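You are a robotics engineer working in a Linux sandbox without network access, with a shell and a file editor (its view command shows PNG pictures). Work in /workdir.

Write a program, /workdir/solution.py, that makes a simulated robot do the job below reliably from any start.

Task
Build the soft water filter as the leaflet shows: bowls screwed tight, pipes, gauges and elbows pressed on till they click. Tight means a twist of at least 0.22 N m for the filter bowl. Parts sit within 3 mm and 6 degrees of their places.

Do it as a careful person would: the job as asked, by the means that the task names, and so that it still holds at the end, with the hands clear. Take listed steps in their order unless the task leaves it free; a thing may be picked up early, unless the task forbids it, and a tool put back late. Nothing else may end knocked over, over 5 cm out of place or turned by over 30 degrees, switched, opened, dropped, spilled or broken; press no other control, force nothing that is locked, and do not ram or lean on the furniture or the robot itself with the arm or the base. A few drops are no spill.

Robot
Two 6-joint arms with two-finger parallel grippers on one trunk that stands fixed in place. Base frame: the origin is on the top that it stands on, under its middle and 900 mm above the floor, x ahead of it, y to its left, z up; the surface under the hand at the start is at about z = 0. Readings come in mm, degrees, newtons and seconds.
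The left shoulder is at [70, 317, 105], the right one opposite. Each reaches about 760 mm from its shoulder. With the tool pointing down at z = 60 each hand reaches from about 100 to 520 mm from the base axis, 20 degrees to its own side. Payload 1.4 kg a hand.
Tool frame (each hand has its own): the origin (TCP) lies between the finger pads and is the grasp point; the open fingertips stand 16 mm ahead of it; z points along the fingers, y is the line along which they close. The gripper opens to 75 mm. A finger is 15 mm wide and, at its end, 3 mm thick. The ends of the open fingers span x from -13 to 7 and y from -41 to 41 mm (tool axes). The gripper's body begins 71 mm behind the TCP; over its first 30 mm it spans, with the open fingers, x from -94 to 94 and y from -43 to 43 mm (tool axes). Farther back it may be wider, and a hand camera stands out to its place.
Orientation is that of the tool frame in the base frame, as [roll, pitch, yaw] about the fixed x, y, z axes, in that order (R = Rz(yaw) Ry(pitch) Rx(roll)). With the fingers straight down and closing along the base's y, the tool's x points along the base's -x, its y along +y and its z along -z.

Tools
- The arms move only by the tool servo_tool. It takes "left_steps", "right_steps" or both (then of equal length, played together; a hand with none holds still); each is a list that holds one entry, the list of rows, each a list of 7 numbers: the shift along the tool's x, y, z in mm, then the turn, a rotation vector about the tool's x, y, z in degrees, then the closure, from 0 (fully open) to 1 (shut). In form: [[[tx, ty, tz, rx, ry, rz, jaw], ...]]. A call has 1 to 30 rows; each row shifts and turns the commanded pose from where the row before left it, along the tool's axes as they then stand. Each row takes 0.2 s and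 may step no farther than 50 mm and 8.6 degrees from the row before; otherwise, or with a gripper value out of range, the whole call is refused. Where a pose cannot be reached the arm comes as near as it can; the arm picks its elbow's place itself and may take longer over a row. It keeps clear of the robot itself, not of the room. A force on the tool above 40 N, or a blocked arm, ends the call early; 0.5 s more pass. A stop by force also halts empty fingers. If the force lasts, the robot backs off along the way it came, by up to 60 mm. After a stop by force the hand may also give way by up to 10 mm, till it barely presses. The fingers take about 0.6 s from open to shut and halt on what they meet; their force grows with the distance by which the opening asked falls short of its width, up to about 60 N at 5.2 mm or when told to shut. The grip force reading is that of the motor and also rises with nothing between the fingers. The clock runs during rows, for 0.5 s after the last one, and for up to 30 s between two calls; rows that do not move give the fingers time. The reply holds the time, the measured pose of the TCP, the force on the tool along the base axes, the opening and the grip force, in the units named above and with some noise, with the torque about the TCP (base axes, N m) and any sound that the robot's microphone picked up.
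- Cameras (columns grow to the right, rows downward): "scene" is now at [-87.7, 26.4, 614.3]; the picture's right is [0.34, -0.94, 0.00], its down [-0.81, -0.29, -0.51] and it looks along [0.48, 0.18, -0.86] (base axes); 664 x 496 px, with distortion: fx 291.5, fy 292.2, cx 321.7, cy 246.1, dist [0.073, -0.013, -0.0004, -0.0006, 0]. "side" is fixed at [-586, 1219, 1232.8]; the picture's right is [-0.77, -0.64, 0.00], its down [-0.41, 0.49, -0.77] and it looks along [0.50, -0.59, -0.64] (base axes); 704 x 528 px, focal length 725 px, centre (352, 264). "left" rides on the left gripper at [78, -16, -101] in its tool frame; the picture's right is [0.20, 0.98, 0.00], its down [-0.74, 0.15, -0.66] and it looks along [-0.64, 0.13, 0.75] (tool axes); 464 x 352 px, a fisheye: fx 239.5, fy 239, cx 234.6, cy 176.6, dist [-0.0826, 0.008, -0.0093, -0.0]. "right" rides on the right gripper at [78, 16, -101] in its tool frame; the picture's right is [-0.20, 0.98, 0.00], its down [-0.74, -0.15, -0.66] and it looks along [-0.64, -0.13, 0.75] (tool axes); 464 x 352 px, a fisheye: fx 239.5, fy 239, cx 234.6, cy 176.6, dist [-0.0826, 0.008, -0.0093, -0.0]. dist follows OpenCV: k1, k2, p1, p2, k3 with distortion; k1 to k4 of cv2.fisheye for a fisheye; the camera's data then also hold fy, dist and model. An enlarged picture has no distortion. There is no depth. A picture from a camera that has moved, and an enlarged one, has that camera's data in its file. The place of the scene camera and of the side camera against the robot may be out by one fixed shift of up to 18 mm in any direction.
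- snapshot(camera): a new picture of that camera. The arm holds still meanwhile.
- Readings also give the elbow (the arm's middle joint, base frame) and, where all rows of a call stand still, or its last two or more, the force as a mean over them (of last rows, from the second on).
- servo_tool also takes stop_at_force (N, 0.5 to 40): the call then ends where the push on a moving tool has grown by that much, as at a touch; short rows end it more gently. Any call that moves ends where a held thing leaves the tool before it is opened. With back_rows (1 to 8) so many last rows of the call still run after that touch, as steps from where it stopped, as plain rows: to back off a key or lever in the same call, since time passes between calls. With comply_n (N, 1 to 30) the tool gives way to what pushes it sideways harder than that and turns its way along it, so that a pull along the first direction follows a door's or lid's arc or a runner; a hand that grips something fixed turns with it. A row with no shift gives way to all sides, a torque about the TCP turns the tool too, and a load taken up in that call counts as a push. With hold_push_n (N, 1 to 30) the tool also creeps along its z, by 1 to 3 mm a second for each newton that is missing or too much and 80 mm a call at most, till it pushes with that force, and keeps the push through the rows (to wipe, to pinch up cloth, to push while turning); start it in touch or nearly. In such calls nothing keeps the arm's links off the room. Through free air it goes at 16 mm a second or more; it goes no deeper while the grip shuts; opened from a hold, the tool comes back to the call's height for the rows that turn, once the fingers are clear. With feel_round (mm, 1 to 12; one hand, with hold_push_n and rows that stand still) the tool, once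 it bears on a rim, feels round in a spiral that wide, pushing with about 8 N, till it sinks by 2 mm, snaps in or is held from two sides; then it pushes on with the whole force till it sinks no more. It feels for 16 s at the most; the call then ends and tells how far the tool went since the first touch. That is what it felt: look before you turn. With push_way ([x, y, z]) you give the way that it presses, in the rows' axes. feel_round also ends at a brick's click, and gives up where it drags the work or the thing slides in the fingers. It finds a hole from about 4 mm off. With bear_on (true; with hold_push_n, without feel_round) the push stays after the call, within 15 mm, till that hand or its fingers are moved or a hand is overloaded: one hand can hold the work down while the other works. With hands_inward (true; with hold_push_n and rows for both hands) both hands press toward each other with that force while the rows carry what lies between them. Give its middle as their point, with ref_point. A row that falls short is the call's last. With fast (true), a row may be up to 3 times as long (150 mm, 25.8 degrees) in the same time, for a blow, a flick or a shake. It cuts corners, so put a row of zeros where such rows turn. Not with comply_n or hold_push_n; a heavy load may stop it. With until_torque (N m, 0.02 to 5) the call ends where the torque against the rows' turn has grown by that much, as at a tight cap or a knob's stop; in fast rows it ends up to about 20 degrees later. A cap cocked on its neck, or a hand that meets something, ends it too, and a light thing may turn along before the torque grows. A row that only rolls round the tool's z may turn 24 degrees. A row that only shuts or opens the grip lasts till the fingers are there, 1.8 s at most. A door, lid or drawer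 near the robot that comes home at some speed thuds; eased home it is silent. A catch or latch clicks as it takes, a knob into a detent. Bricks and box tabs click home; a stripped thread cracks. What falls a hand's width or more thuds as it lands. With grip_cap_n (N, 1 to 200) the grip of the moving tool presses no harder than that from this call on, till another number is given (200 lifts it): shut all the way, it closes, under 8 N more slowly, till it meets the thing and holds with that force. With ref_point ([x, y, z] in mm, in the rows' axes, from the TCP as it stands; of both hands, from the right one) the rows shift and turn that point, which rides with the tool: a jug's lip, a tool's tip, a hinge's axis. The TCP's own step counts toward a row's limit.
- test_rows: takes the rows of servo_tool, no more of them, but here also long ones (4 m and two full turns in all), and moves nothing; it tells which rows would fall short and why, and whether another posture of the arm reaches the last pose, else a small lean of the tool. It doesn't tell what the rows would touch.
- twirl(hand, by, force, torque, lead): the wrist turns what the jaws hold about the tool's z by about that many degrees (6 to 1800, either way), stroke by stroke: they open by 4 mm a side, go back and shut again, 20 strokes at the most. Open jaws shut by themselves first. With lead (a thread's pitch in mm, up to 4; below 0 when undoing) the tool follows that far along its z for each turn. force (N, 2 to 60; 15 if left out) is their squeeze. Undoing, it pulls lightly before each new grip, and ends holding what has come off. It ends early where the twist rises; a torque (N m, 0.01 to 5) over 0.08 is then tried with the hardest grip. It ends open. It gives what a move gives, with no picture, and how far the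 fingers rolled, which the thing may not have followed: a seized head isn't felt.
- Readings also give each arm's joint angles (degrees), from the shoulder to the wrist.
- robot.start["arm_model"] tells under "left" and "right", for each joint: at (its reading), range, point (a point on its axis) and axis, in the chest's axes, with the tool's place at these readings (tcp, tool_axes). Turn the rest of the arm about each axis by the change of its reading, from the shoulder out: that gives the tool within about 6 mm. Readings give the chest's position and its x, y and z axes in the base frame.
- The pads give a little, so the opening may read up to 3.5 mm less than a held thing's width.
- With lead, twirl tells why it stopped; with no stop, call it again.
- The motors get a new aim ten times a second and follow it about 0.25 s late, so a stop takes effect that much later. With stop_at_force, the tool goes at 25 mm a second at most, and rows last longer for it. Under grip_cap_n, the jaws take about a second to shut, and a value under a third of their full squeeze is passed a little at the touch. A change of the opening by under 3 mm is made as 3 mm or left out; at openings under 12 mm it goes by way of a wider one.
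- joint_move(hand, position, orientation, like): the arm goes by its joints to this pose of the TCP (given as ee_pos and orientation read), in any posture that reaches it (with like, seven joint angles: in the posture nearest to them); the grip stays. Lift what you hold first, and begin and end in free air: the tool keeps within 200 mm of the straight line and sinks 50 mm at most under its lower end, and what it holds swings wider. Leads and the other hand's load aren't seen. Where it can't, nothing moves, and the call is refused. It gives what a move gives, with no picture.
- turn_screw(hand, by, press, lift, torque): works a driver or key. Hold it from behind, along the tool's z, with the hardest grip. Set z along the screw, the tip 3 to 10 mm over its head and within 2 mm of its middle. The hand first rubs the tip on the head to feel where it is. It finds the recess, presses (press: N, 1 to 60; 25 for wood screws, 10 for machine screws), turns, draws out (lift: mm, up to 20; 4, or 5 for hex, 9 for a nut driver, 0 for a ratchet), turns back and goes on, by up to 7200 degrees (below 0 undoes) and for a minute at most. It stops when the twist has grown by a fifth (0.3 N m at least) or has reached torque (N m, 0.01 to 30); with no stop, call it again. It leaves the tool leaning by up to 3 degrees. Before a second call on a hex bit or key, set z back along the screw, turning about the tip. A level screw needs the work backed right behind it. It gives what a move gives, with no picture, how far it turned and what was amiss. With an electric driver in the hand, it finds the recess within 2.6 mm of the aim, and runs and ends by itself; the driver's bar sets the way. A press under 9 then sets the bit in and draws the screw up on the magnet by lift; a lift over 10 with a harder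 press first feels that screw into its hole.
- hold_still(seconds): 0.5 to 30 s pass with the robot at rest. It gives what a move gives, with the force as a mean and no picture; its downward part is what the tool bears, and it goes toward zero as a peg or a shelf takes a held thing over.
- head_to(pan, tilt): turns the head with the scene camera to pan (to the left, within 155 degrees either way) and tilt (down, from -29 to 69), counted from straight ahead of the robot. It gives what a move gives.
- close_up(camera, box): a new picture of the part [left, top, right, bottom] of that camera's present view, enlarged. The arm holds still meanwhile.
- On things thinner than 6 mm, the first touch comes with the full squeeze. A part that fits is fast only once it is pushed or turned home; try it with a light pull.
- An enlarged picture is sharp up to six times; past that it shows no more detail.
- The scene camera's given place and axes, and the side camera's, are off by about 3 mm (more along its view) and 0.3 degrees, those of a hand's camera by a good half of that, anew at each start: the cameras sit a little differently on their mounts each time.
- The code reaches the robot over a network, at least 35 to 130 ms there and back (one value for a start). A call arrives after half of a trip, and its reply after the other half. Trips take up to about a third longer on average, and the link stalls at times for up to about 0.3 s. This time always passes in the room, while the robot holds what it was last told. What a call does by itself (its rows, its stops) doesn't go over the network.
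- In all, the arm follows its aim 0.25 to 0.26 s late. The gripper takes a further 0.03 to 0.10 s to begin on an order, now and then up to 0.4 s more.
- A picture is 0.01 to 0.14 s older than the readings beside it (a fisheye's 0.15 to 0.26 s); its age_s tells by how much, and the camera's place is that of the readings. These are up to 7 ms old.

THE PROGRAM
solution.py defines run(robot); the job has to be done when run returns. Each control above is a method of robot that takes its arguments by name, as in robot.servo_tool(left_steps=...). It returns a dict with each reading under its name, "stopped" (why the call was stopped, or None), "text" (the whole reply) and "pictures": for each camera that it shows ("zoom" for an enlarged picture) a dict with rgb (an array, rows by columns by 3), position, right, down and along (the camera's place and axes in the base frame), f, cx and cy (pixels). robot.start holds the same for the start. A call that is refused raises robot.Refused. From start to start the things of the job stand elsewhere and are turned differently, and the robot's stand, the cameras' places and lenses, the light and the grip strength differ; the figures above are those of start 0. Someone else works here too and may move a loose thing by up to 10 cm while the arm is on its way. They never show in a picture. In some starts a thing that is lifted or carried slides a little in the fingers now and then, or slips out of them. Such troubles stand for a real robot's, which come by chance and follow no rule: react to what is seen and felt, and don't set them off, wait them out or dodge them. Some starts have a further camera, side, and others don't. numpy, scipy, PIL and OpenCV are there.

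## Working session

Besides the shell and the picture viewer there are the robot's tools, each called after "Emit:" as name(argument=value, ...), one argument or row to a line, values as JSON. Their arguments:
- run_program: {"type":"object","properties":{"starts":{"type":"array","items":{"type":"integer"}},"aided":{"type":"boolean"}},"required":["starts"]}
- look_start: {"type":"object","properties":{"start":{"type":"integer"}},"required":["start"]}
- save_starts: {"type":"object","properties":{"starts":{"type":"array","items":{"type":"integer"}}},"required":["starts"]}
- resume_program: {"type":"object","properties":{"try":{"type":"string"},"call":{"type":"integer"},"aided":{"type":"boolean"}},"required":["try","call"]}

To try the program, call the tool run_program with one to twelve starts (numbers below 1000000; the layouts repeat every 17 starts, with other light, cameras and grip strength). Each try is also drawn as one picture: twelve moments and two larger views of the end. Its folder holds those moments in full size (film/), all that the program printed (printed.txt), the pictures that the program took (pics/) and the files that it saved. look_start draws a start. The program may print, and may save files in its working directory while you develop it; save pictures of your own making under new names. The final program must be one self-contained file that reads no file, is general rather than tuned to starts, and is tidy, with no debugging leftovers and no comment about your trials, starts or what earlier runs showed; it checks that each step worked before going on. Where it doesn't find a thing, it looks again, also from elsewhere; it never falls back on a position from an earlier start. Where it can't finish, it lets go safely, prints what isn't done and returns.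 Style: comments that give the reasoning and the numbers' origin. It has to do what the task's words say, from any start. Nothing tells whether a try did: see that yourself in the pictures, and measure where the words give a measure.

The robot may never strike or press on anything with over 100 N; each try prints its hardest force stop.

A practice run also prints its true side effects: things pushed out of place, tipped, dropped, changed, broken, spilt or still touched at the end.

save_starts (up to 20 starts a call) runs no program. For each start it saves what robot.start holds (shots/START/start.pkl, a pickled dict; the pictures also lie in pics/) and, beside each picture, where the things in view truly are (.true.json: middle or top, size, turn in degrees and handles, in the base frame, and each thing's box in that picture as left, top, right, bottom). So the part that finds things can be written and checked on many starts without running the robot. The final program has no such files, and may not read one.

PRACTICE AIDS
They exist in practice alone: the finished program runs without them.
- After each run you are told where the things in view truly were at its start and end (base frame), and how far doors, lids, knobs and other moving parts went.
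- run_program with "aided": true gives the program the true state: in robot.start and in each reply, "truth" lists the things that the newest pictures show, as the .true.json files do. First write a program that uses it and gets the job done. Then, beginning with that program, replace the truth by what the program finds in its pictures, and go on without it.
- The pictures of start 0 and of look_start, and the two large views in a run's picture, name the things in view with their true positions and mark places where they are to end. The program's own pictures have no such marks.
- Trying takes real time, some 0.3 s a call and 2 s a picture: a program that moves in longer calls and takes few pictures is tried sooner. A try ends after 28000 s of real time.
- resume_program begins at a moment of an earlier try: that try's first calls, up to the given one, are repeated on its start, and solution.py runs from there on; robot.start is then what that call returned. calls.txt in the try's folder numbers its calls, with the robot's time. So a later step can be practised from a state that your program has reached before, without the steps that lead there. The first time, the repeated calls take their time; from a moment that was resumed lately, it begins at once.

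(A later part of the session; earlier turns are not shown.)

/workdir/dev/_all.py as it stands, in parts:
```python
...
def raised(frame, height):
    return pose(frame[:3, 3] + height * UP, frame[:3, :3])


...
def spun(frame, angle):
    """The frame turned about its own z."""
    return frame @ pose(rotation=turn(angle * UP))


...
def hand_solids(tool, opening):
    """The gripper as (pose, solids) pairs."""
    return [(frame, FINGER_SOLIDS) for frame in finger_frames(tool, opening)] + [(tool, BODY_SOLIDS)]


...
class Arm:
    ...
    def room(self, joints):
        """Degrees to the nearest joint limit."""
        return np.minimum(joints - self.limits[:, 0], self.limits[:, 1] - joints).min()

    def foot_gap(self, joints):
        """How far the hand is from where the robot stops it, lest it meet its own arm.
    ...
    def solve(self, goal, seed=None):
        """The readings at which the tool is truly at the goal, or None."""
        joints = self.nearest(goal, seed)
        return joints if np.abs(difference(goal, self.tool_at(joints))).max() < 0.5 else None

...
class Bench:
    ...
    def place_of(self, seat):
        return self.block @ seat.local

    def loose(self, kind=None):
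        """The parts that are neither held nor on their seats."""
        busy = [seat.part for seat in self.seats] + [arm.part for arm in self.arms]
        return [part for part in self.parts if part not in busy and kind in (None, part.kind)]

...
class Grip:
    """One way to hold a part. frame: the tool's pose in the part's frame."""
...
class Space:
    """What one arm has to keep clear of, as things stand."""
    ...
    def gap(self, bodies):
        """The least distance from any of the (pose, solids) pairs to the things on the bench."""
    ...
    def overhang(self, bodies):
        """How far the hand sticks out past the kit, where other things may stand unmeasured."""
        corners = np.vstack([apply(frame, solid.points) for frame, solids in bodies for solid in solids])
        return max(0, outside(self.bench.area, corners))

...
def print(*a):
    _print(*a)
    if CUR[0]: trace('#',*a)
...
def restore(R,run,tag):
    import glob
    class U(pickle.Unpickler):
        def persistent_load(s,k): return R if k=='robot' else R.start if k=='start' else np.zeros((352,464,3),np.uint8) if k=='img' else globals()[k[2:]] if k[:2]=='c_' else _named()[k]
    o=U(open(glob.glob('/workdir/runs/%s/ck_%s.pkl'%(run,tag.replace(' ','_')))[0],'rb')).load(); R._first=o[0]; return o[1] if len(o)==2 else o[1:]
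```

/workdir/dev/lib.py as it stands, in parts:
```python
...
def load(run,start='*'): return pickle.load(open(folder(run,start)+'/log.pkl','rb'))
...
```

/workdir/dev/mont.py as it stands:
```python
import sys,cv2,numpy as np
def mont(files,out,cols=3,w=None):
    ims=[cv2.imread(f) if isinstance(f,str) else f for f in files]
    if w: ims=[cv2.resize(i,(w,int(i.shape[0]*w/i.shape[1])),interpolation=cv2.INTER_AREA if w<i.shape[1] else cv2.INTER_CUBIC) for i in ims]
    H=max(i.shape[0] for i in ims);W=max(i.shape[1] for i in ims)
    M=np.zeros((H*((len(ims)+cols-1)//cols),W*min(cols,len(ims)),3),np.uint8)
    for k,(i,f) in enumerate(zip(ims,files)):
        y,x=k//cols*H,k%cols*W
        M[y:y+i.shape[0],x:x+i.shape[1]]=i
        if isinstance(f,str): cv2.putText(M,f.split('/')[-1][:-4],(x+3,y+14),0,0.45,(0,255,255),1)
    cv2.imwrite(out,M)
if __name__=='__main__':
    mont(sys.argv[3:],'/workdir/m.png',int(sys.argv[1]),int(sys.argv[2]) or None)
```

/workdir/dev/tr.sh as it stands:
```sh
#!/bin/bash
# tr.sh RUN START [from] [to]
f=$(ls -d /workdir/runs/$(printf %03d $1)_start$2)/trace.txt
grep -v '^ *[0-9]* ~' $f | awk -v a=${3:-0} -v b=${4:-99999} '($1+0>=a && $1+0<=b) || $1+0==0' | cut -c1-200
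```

View /workdir/m.png

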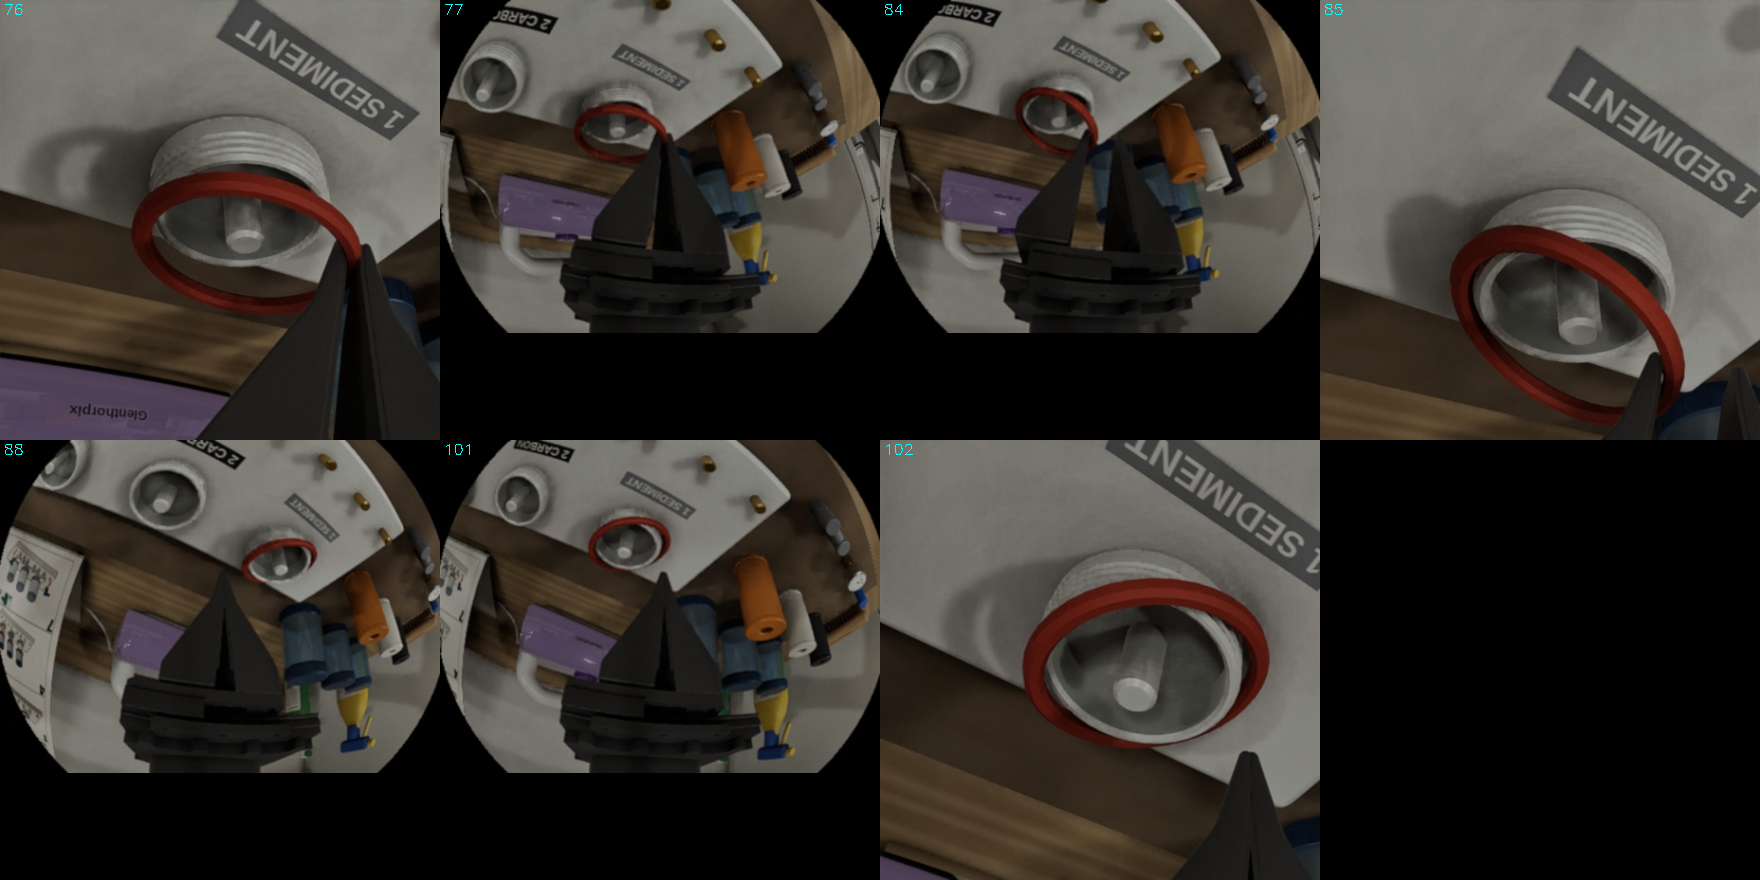

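```bash
cd /workdir/dev && cat > t32.py <<'EOF'
from lib import *
class Rb: pass
def ck(run,st,tag):
    R=Rb(); R.start=load(run,st)[0][2]; return restore(R,'%03d_start%d'%(run,st),tag)
def why(S,tool,g,lift=12):
    arm=S.arm; gap=S.gap(hand_solids(tool,g.width+14)); j=arm.solve(tool)
    if j is None: return 'gap%.0f noik'%gap
    a=arm.solve(raised(tool,lift),j)
    return 'gap%.0f room%.0f foot%.1f/%s oh%.0f'%(gap,arm.room(j),arm.foot_gap(j),'%.1f'%arm.foot_gap(a) if a is not None else None,S.overhang(hand_solids(tool,g.width+14)))
if __name__=='__main__':
  for st in (34,47):
    B=ck(26,st,'first link pipe'); b=B.bench; arm=b.arms[0]; seat=b.seats[9]
    part=max(b.loose('link pipe'),key=lambda p:p.frame[1,3]); S=Space(b,arm,part); print(st,part.frame[:3,3],arm.errors[:15])
    for g in [Grip(11,8,0,p,50) for p in (-22,-15,-8,0,8,15,22,30,38)]:
        print(g.pitch,[why(S,spun(part.frame,s)@g.frame,g) for s in (0,180)],'|',[why(S,spun(b.place_of(seat),s)@g.frame,g) for s in (0,180)])
    for g in [Grip(11,8,90,p,18) for p in (-15,0,15,30)]:
        print('across',g.pitch,[why(S,spun(part.frame,s)@g.frame,g) for s in (0,180)],'|',[why(S,spun(b.place_of(seat),s)@g.frame,g) for s in (0,180)])
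EOF
python3 t32.py; ./tr.sh 26 50 | sed -n '/checkpoint outlet gauge/,$p' | cut -c1-170 | grep -v 'slid?\| block ' | head -70
```

```text
34 [202.2 412.5   7. ] [-0.   0.4  0.4 -0.   0.6 -0.1  0.  -0.1  0.6 -7.   4.6 -1.8  0.  -0.8  0. ]
-22 ['gap1 room17 foot49.1/49.1 oh0', 'gap-2 room1 foot42.6/42.6 oh0'] | ['gap-20 room8 foot70.2/69.0 oh0', 'gap11 noik']
-15 ['gap0 room22 foot47.9/48.0 oh0', 'gap-2 noik'] | ['gap-20 room13 foot69.3/69.3 oh0', 'gap11 noik']
-8 ['gap-0 room27 foot43.6/44.5 oh0', 'gap-2 noik'] | ['gap-20 room19 foot68.4/68.4 oh0', 'gap11 noik']
0 ['gap-1 room32 foot36.9/38.8 oh0', 'gap-2 noik'] | ['gap-11 room24 foot66.1/67.5 oh0', 'gap11 noik']
8 ['gap-2 room36 foot28.7/31.6 oh0', 'gap-1 noik'] | ['gap-8 room30 foot59.7/62.2 oh0', 'gap5 noik']
15 ['gap-2 room32 foot20.6/23.9 oh0', 'gap-1 noik'] | ['gap-7 room35 foot51.8/55.3 oh0', 'gap-3 noik']
22 ['gap-2 room28 foot14.7/16.3 oh0', 'gap-0 noik'] | ['gap4 room36 foot41.8/46.2 oh0', 'gap-4 noik']
30 ['gap-2 room24 foot12.4/11.5 oh0', 'gap0 noik'] | ['gap11 room30 foot31.3/34.5 oh0', 'gap-4 noik']
38 ['gap-2 room19 foot5.2/11.7 oh0', 'gap1 noik'] | ['gap11 room25 foot25.0/25.9 oh0', 'gap-13 noik']
across -15 ['gap-0 room24 foot48.6/48.6 oh0', 'gap8 room21 foot43.0/43.0 oh0'] | ['gap5 room25 foot65.2/65.2 oh0', 'gap5 room19 foot66.3/66.3 oh0']
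across 0 ['gap8 room31 foot47.4/47.4 oh0', 'gap11 room5 foot44.8/44.8 oh0'] | ['gap5 room18 foot65.9/65.9 oh0', 'gap5 room24 foot66.1/66.1 oh0']
across 15 ['gap11 room33 foot46.0/46.0 oh0', 'gap11 noik'] | ['gap6 room5 foot66.2/66.2 oh0', 'gap7 room26 foot65.8/65.8 oh0']
across 30 ['gap11 room28 foot42.1/42.1 oh0', 'gap11 noik'] | ['gap5 noik', 'gap5 room26 foot54.6/64.5 oh0']
47 [207.6 399.3  11. ] [-0.5  0.  -0.1  1.7 -0.3  1.5  0.   0.   0.4 17.8 -3.4 -0.2 -0.  -0.8 -0. ]
-22 ['gap-3 room20 foot36.7/36.8 oh0', 'gap-5 room12 foot26.3/26.4 oh0'] | ['gap-20 room11 foot58.4/58.5 oh0', 'gap11 noik']
-15 ['gap-3 room24 foot36.3/36.4 oh0', 'gap-5 room3 foot28.2/28.3 oh0'] | ['gap-20 room15 foot58.0/58.1 oh0', 'gap11 noik']
-8 ['gap-3 room28 foot35.9/36.0 oh0', 'gap-5 noik'] | ['gap-20 room20 foot57.5/57.6 oh0', 'gap11 noik']
0 ['gap-3 room32 foot30.4/33.0 oh0', 'gap-4 noik'] | ['gap-11 room25 foot57.0/57.1 oh0', 'gap11 noik']
8 ['gap-3 room34 foot23.8/27.2 oh0', 'gap-3 noik'] | ['gap-9 room30 foot52.1/55.2 oh0', 'gap5 noik']
15 ['gap-3 room30 foot17.8/21.3 oh0', 'gap-3 noik'] | ['gap-6 room34 foot44.7/48.8 oh0', 'gap-3 noik']
22 ['gap-2 room26 foot14.1/15.9 oh0', 'gap-3 noik'] | ['gap5 room35 foot35.7/40.4 oh0', 'gap-5 noik']
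30 ['gap-2 room22 foot13.8/13.1 oh0', 'gap-3 noik'] | ['gap11 room29 foot26.7/30.0 oh0', 'gap-3 noik']
38 ['gap-3 room19 foot7.1/14.5 oh0', 'gap-3 noik'] | ['gap11 room24 foot21.5/22.6 oh0', 'gap-13 noik']
across -15 ['gap-4 room25 foot33.5/33.5 oh0', 'gap8 room20 foot31.0/31.1 oh0'] | ['gap5 room25 foot51.9/52.0 oh0', 'gap6 room19 foot58.0/58.1 oh0']
across 0 ['gap2 room31 foot33.3/33.4 oh0', 'gap11 room3 foot33.5/33.6 oh0'] | ['gap5 room17 foot54.1/54.2 oh0', 'gap6 room24 foot57.9/58.0 oh0']
across 15 ['gap9 room31 foot32.5/32.6 oh0', 'gap11 noik'] | ['gap7 room2 foot55.5/55.6 oh0', 'gap7 room27 foot57.2/57.3 oh0']
across 30 ['gap11 room26 foot23.6/30.7 oh0', 'gap10 noik'] | ['gap6 noik', 'gap5 room26 foot54.2/55.6 oh0']
 936    checkpoint outlet gauge 936
 936  SEAT outlet gauge left [209.2 464.9  15.5] pitch 30 yaw 43.2 43.2 cost 0.52 0.00 1.9
 940    inspect gauge [ 4.1 15.6 -0.4 -0.  -0.1  0. ] [213.3 480.4  15.2] s0.94 c0.95 v1.00 q0.91 n146
 940  # outlet gauge: the gauge lies otherwise than planned for
 942  SEAT outlet gauge left [213.1 479.7  15.1] pitch 30 yaw 43.2 43.2 cost 0.52 0.00 1.8
 946    inspect gauge [ 0.7  1.2 -0.1 -0.2 -0.2  0. ] [213.8 480.9  15. ] s0.96 c0.95 v1.00 q0.93 n150
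 948    inspect gauge [-0.1  0.1 -0.1 -0.1 -0.1  0. ] [213.6 481.   14.9] s0.96 c0.95 v1.00 q0.92 n149
 950    gripped 32.0 51.9
 951    held gauge [ 0.7 -0.4  0.   0.5  0.3 -0.1] [13.8  0.3 34.3] s0.91 c0.96 v0.79 q0.88 n112
 954    held gauge [-0.2 -0.1  0.  -0.1  0.1  0. ] [14.   0.4 34.2] s0.93 c0.79 v0.79 q0.80 n115
 955    offset [-0.5  2.3 17.6]
 959    held gauge [-0.1 -0.   0.1  0.1  0.  -0. ] [14.   0.4 34.1] s0.93 c0.77 v0.79 q0.78 n114
 960    offset [-0.2  0.2  0. ]
 961    entered 13.6 7.2 [0.2, -0.3, 0.4]
 962    lowered 0 [ 0.5 -0.8  1.7] [-0.7, -0.5, 4.7]
 963    pressed 8 [-0.1 -0.8  1.2] [-0.9, 0.0, 9.8] 32.0
 964    pressed 12 [-1.  -1.2  0.9] [-0.7, -0.1, 14.7] 32.0
 965     ! servo_tool None ['heard: snap']
 965    pressed 16 [-1.2 -1.1 -0.2] [-1.6, -0.3, 18.0] 32.0
 970    review [-0.1 -0.4  0.2] 0.08 0.00 s0.96 c0.90 v1.00 q0.89 n151
 971    checkpoint inlet elbow 971
 971  SEAT inlet elbow left [215.2 549.2  13.4] pitch 38 yaw 87.6 88.2 cost 1.1 1.5 4.6
 975    inspect inlet elbow [1.4 3.2 1.1 0.5 0.1 0.9] [216.6 552.4  14.5] s0.95 c0.73 v1.00 q0.78 n103
 978    inspect inlet elbow [-0.3  0.5  0.1  0.3  0.3 -0.1] [216.  552.3  13.8] s0.99 c0.68 v1.00 q0.77 n102
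 981    gripped 16.8 51.9
 982    held inlet elbow [ 0.5  0.9  0.6 -0.3 -0.   0. ] [12.9  0.1 26.8] s1.00 c0.47 v0.56 q0.63 n49
 985    held inlet elbow [-0.  -0.2  0.1 -0.1  0.2 -0. ] [13.   0.1 26.6] s0.98 c0.71 v0.56 q0.78 n48
 986    offset [ 0.1 -1.3 19.1]
 989    held inlet elbow [-1.  -2.4 -3.5 -6.6  0.8 -0.5] [17.1  1.1 27.9] s0.54 c0.14 v0.61 q0.21 n29
 990    offset [-0.1 -3.  -4. ]
 995    held inlet elbow [ 0.5  4.   1.7 -3.8 -1.3  1. ] [13.1  0.7 29.6] s0.65 c0.08 v0.56 q0.23 n32
 996    offset [1.2 4.  1.7]
 998    held inlet elbow [ -1.1  -0.5 -17.7  -4.9   1.7  -0.7] [26.7  1.6 40.9] s0.60 c0.04 v0.68 q0.20 n36
 999    offset [ -1.5  -0.3 -18.5]
1005    entered 13.6 7.5 [-0.7, 1.2, -0.2]
1006    lowered 0 [-0.2 -0.4  0.8] [-0.6, 1.4, 0.5]
1007    pressed 8 [ 1.5 -8.1 -8. ] [1.2, 0.3, 4.1] 16.8
1008    pressed 12 [ 1.5 -9.3 -8.3] [0.7, 1.5, 6.2] 16.8
1009    pressed 16 [ 1.2 -9.8 -8.5] [-1.0, 1.5, 10.0] 16.8
1010    pressed 20 [  0.9 -10.5  -9.1] [-1.6, 1.6, 13.3] 16.8
1011    pressed 24 [  0.7 -11.   -9.3] [-0.4, 3.0, 17.1] 16.8
1012    pressed 28 [  0.4 -11.6  -9.3] [-0.4, 1.5, 21.4] 16.8
1013    pressed 32 [  0.1 -12.2  -9.5] [-2.5, 2.4, 25.0] 16.8
1018    askew? [  0.7 -10.    5. ] 11.2 s0.56 c0.61 v0.46 q0.38 n28 0.24
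1018    review [  0.7 -10.    5. ] 11.2 12.3 s0.56 c0.61 v0.46 q0.38 n28
1018  # inlet elbow: the inlet elbow is beside its seat
1020  SEAT inlet elbow left [249.  310.9  48.6] pitch 0 yaw -259.5 88.2 cost 0.23 2.7 1.7
1024    other? [  0.4   7.2   6.8  25.5   4.2 -11.5] s1.00 c0.86 v0.91 q0.90 n87 0.65
1024    inspect inlet elbow [  0.4   7.2   6.8  25.5   4.2 -11.5] [249.4 318.1  55.5] s1.00 c0.86 v0.91 q0.90 n87
1024  # inlet elbow: the inlet elbow lies otherwise than planned for
1026  # inlet elbow: no hand can take the inlet elbow
1028  # inlet elbow: no hand can take the inlet elbow
1031  # Not done: inlet elbow, outlet elbow
```

```bash
cd /workdir/dev && ./tr.sh 26 40 | grep -B42 -A30 'beside its seat' | cut -c1-170 | grep -v 'slid?\| block \|other?'; grep -h '~  lag' ../runs/026_start35/trace.txt | sed -n '100,130p'
```

```text
 621    twist 22 0.43 0.06 -0.15 53.9
 625    review [ 0.  -0.2  0.1] 0.59 0.04 s0.78 c0.73 v1.00 q0.63 n113
 626    checkpoint sediment bowl 626
 626  SEAT sediment bowl left [436.1 558.9  12.8] pitch 45 yaw 44.8 -15.3 cost 1.7 1.4 0.15
 630    inspect bowl [-1.1  2.2  0.2 -0.2 -0.2  0. ] [435.  561.1  13.1] s0.88 c0.62 v1.00 q0.64 n129
 633    inspect bowl [ 0.8 -0.7  0.3  0.1 -0.1 -0. ] [435.8 560.2  13.1] s0.84 c0.57 v1.00 q0.58 n123
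 637    gripped 52.7 58.0
 638    held bowl [ 2.   2.  -1.6  0.5 -1.2  0.2] [54.2 -0.  66.9] s0.64 c0.80 v0.80 q0.55 n75
 641    held bowl [ 0.9 -0.3 -0.2  0.5 -0.2 -0.1] [53.6 -0.1 67.7] s0.64 c0.93 v0.80 q0.61 n75
 642    offset [-2.1  1.9 16.1]
 646    held bowl [-0.1 -0.1 -0.1  0.   0.2 -0. ] [53.7 -0.2 67.8] s0.69 c0.93 v0.80 q0.66 n81
 647    offset [ 0.4 -0.3 -0.8]
 648    entered 70.0 61.3 [0.7, 0.3, -0.2]
 649    lowered 10.7 [-1.  -0.2  8.5] [1.4, -0.1, 0.9]
 650    held bowl [ 0.2  1.3 -0.   0.6 -0.1 -0. ] [53.8  1.1 67.7] s0.67 c0.85 v0.80 q0.60 n78
 651    offset [-0.9  0.7 -3.1]
 657    held bowl [-0.1 -1.2 -0.2 -1.3  0.4  0.2] [53.8 -0.  68. ] s0.67 c0.85 v0.81 q0.60 n80
 658    offset [ 0.3 -1.4 -0.6]
 660    held bowl [ 0.2  0.9  0.1  0.9 -0.1 -0.1] [53.8  0.9 67.9] s0.66 c0.84 v0.80 q0.59 n78
 661    offset [ 0.2  2.2 -1.1]
 663    held bowl [ 0.3  0.1 -0.   0.1 -0.2 -0. ] [53.6  1.1 68.1] s0.69 c0.86 v0.80 q0.63 n82
 664    offset [ 0.1 -0.7 -0.8]
 675    askew? [4.6 4.5 7.7] 4.6 s0.86 c0.74 v0.97 q0.71 n122 0.41
 675    review [4.6 4.5 7.7] 4.6 -0.12 s0.86 c0.74 v0.97 q0.71 n122
 675  # sediment bowl: the bowl is beside its seat
 677  SEAT sediment bowl left [361.1 268.8  55.1] pitch 22 yaw 44.7 -15.3 cost 0.16 0.33 0.15
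 682    inspect bowl [-1.1 -0.5  0.8 -0.1  0.3 -0. ] [360.  268.3  56. ] s0.77 c0.70 v1.00 q0.61 n113
 685    inspect bowl [ 0.2 -0.5 -0.3 -0.1 -0.2 -0. ] [360.2 267.8  55.6] s0.77 c0.69 v1.00 q0.60 n113
 688    gripped 53.9 58.5
 689    held bowl [ 0.1  0.5  0.7  0.2  0.2 -0. ] [30.7  0.5 79.7] s0.81 c0.69 v0.84 q0.63 n100
 692    held bowl [-0.  -0.2 -0.2 -0.5 -0.7 -0. ] [30.8  0.3 79.9] s0.80 c0.88 v0.84 q0.73 n98
 693    offset [ 0.9 -0.6 17.9]
 697    held bowl [ 0.  -0.1  0.1 -0.  -0.3  0. ] [30.7  0.2 79.8] s0.78 c0.87 v0.83 q0.71 n94
 698    offset [ 0.  -0.2 -0.4]
 699    entered 70.0 61.7 [1.4, 0.1, -0.1]
 700    lowered 10.7 [-0.7  0.1  9.7] [1.7, -0.5, -0.6]
 701    held bowl [ 0.3  0.3  0.   0.3 -0.1 -0. ] [30.5  0.6 79.9] s0.75 c0.77 v0.84 q0.63 n92
 702    offset [-0.4  0.3 -1.5]
 714    review [-0.   1.   7.5] 0.64 0.00 s0.77 c0.63 v1.00 q0.57 n112
 720    gripped 53.0 57.8
 735    review [0.5 0.8 6.6] 0.41 -0.01 s0.72 c0.63 v1.00 q0.53 n104
 742    gripped 53.9 58.0
 166 ~  lag right 0.28 -0.49 0.85 0.03 0.52 0.47 0.14 0.59 0.77 3.3 0.17 0.25
 167 ~  lag right 0.06 -0.35 0.81 -0.24 0.73 0.24 0.50 0.53 0.72 3.3 -0.59 0.55
 168 ~  lag right 0.14 -0.83 -1.1 0.82 0.03 0.16 0.00 -0.21 -0.21 -0.61 -0.24 0.21
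 171 ~  lag right -0.03 -0.32 -0.89 0.78 0.10 0.01 -0.38 -0.37 -0.43 -1.8 0.59 -0.25
 174 ~  lag right -0.01 0.20 0.05 0.08 0.17 0.05 0.11 0.39 0.50 2.1 0.09 0.15
 175 ~  lag right -0.24 0.11 -1.1 0.27 0.85 0.74 -0.14 -0.12 -0.31 -0.86 0.69 -0.01
 176 ~  lag right -0.72 -0.36 -0.76 0.57 0.43 0.21 0.01 -0.11 -0.22 -0.55 0.00 0.05
 177 ~  lag left 0.03 -0.84 0.96 -0.74 -0.43 -0.26 0.12 0.22 0.40 1.5 -0.44 0.06
 178 ~  lag left 0.07 -0.15 0.23 -0.22 -0.20 -0.25 -0.12 -0.07 0.23 1.9 0.43 -0.07
 181 ~  lag left -0.20 0.74 0.55 -0.26 -0.02 -0.26 0.09 0.10 0.13 0.26 -0.47 0.24
 183 ~  lag left -0.29 1.0 0.27 -0.14 -0.21 -0.31 0.02 0.27 0.19 -0.49 -0.11 0.08
 184 ~  lag left -0.17 0.84 -0.67 0.31 0.23 0.03 -0.13 -0.05 -0.38 -2.4 0.67 -0.30
 185 ~  lag left -0.22 0.41 -0.26 0.14 0.13 -0.01 -0.16 0.03 -0.00 -0.24 0.62 -0.22
 187 ~  lag left -0.11 -0.76 -0.54 0.08 0.01 -0.05 0.00 -0.29 -0.26 -0.08 0.17 -0.11
 188 ~  lag left 0.26 -0.40 0.69 -0.73 -0.23 -0.25 0.14 0.13 0.32 1.8 -0.43 0.09
 191 ~  lag left 0.16 -0.89 1.1 -0.75 -0.46 0.16 0.02 -0.13 0.19 2.2 -0.19 0.21
 192 ~  lag left 0.12 -0.86 0.45 -0.23 -0.37 -0.10 0.03 0.25 0.30 1.00 -0.20 -0.10
 193 ~  lag left 0.20 -0.73 -0.32 0.01 -0.28 0.29 0.21 -0.48 -0.39 -0.11 -0.84 -0.12
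 194 ~  lag left 0.19 -0.72 -0.25 -0.31 -0.12 0.09 0.04 -0.36 -0.13 0.90 -0.08 -0.03
 195 ~  lag left 0.22 -0.43 -0.10 0.06 0.01 0.10 0.10 -0.19 0.19 2.6 -0.25 0.12
 198 ~  lag left 0.12 -0.66 0.84 -0.58 -0.34 0.36 0.27 0.01 0.37 2.9 -1.0 0.38
 201 ~  lag left 0.13 -0.32 0.32 -0.12 -0.23 0.26 0.00 0.01 0.27 2.0 -0.07 0.23
 204 ~  lag left 0.07 -0.17 -0.01 0.04 -0.30 0.24 0.16 -0.03 0.18 1.5 -0.78 0.29
 205 ~  lag left 0.05 0.74 0.59 -0.40 0.00 0.08 -0.11 0.01 0.08 0.80 0.63 -0.01
 206 ~  lag left 0.01 0.74 0.41 -0.07 0.04 0.14 0.15 0.29 0.32 0.69 -0.25 0.17
 207 ~  lag left -0.14 0.86 -0.85 1.0 -0.06 -0.26 -0.22 0.03 -0.25 -2.0 0.67 -0.25
 210 ~  lag left -0.01 -0.19 0.81 -0.31 0.15 -0.00 -0.04 -0.07 0.09 0.99 0.23 -0.05
 211 ~  lag left -0.09 0.47 0.04 0.29 0.46 -0.26 0.11 0.17 0.20 0.72 -0.35 0.15
 212 ~  lag left -0.08 0.47 0.03 0.29 0.46 -0.26 -0.01 -0.03 0.00 0.20 -0.08 0.09
 213 ~  lag left -0.10 0.40 0.07 0.24 0.32 -0.25 -0.11 -0.04 -0.09 -0.63 0.22 -0.07
 216 ~  lag left -0.09 0.58 0.39 0.08 1.1 -0.39 0.09 -0.08 -0.06 -0.06 -0.25 0.29
```

```bash
cd /workdir; wc -l dev/src/*.py; ls; ls dev
```

```text
    94 dev/src/a_head.py
   297 dev/src/b_shapes.py
   282 dev/src/c_vision.py
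   348 dev/src/d_arm.py
   279 dev/src/e_bench.py
   195 dev/src/f_plan.py
   582 dev/src/g_steps.py
  2077 total
__pycache__
dev
m.png
m1.png
m2.png
pics
runs
shots
solution.py
start0
__pycache__
_all.py
b.sh
ba.pkl
ba.py
ba2.pkl
ba2.py
ba3.py
base.py
dims.py
e1.py
e2.py
e3.py
e4.py
e5.py
e6.py
e7.py
e8.py
e9.py
err1.pkl
err1.py
err2.py
err3.py
foot.pkl
g_old.txt
kin.py
lag.pkl
lg.py
lib.py
mont.py
sh.py
src
src_ctx3
src_ctx4
src_ctx5
sub.py
t1.py
t10.py
t11.py
t12.py
t13.py
t14.py
t15.py
t16.py
t17.py
t18.py
t19.py
t2.py
t20.py
t21.py
t22.py
t23.py
t24.py
t25.py
t26.py
t27.py
t28.py
t29.py
t3.py
t30.py
t31.py
t32.py
t4.py
t5.py
t6.py
t7.py
t8.py
t9.py
tools.py
tr.sh
wrap.py
x1.py
x2.py
x3.py
x4.py
x5.py
```

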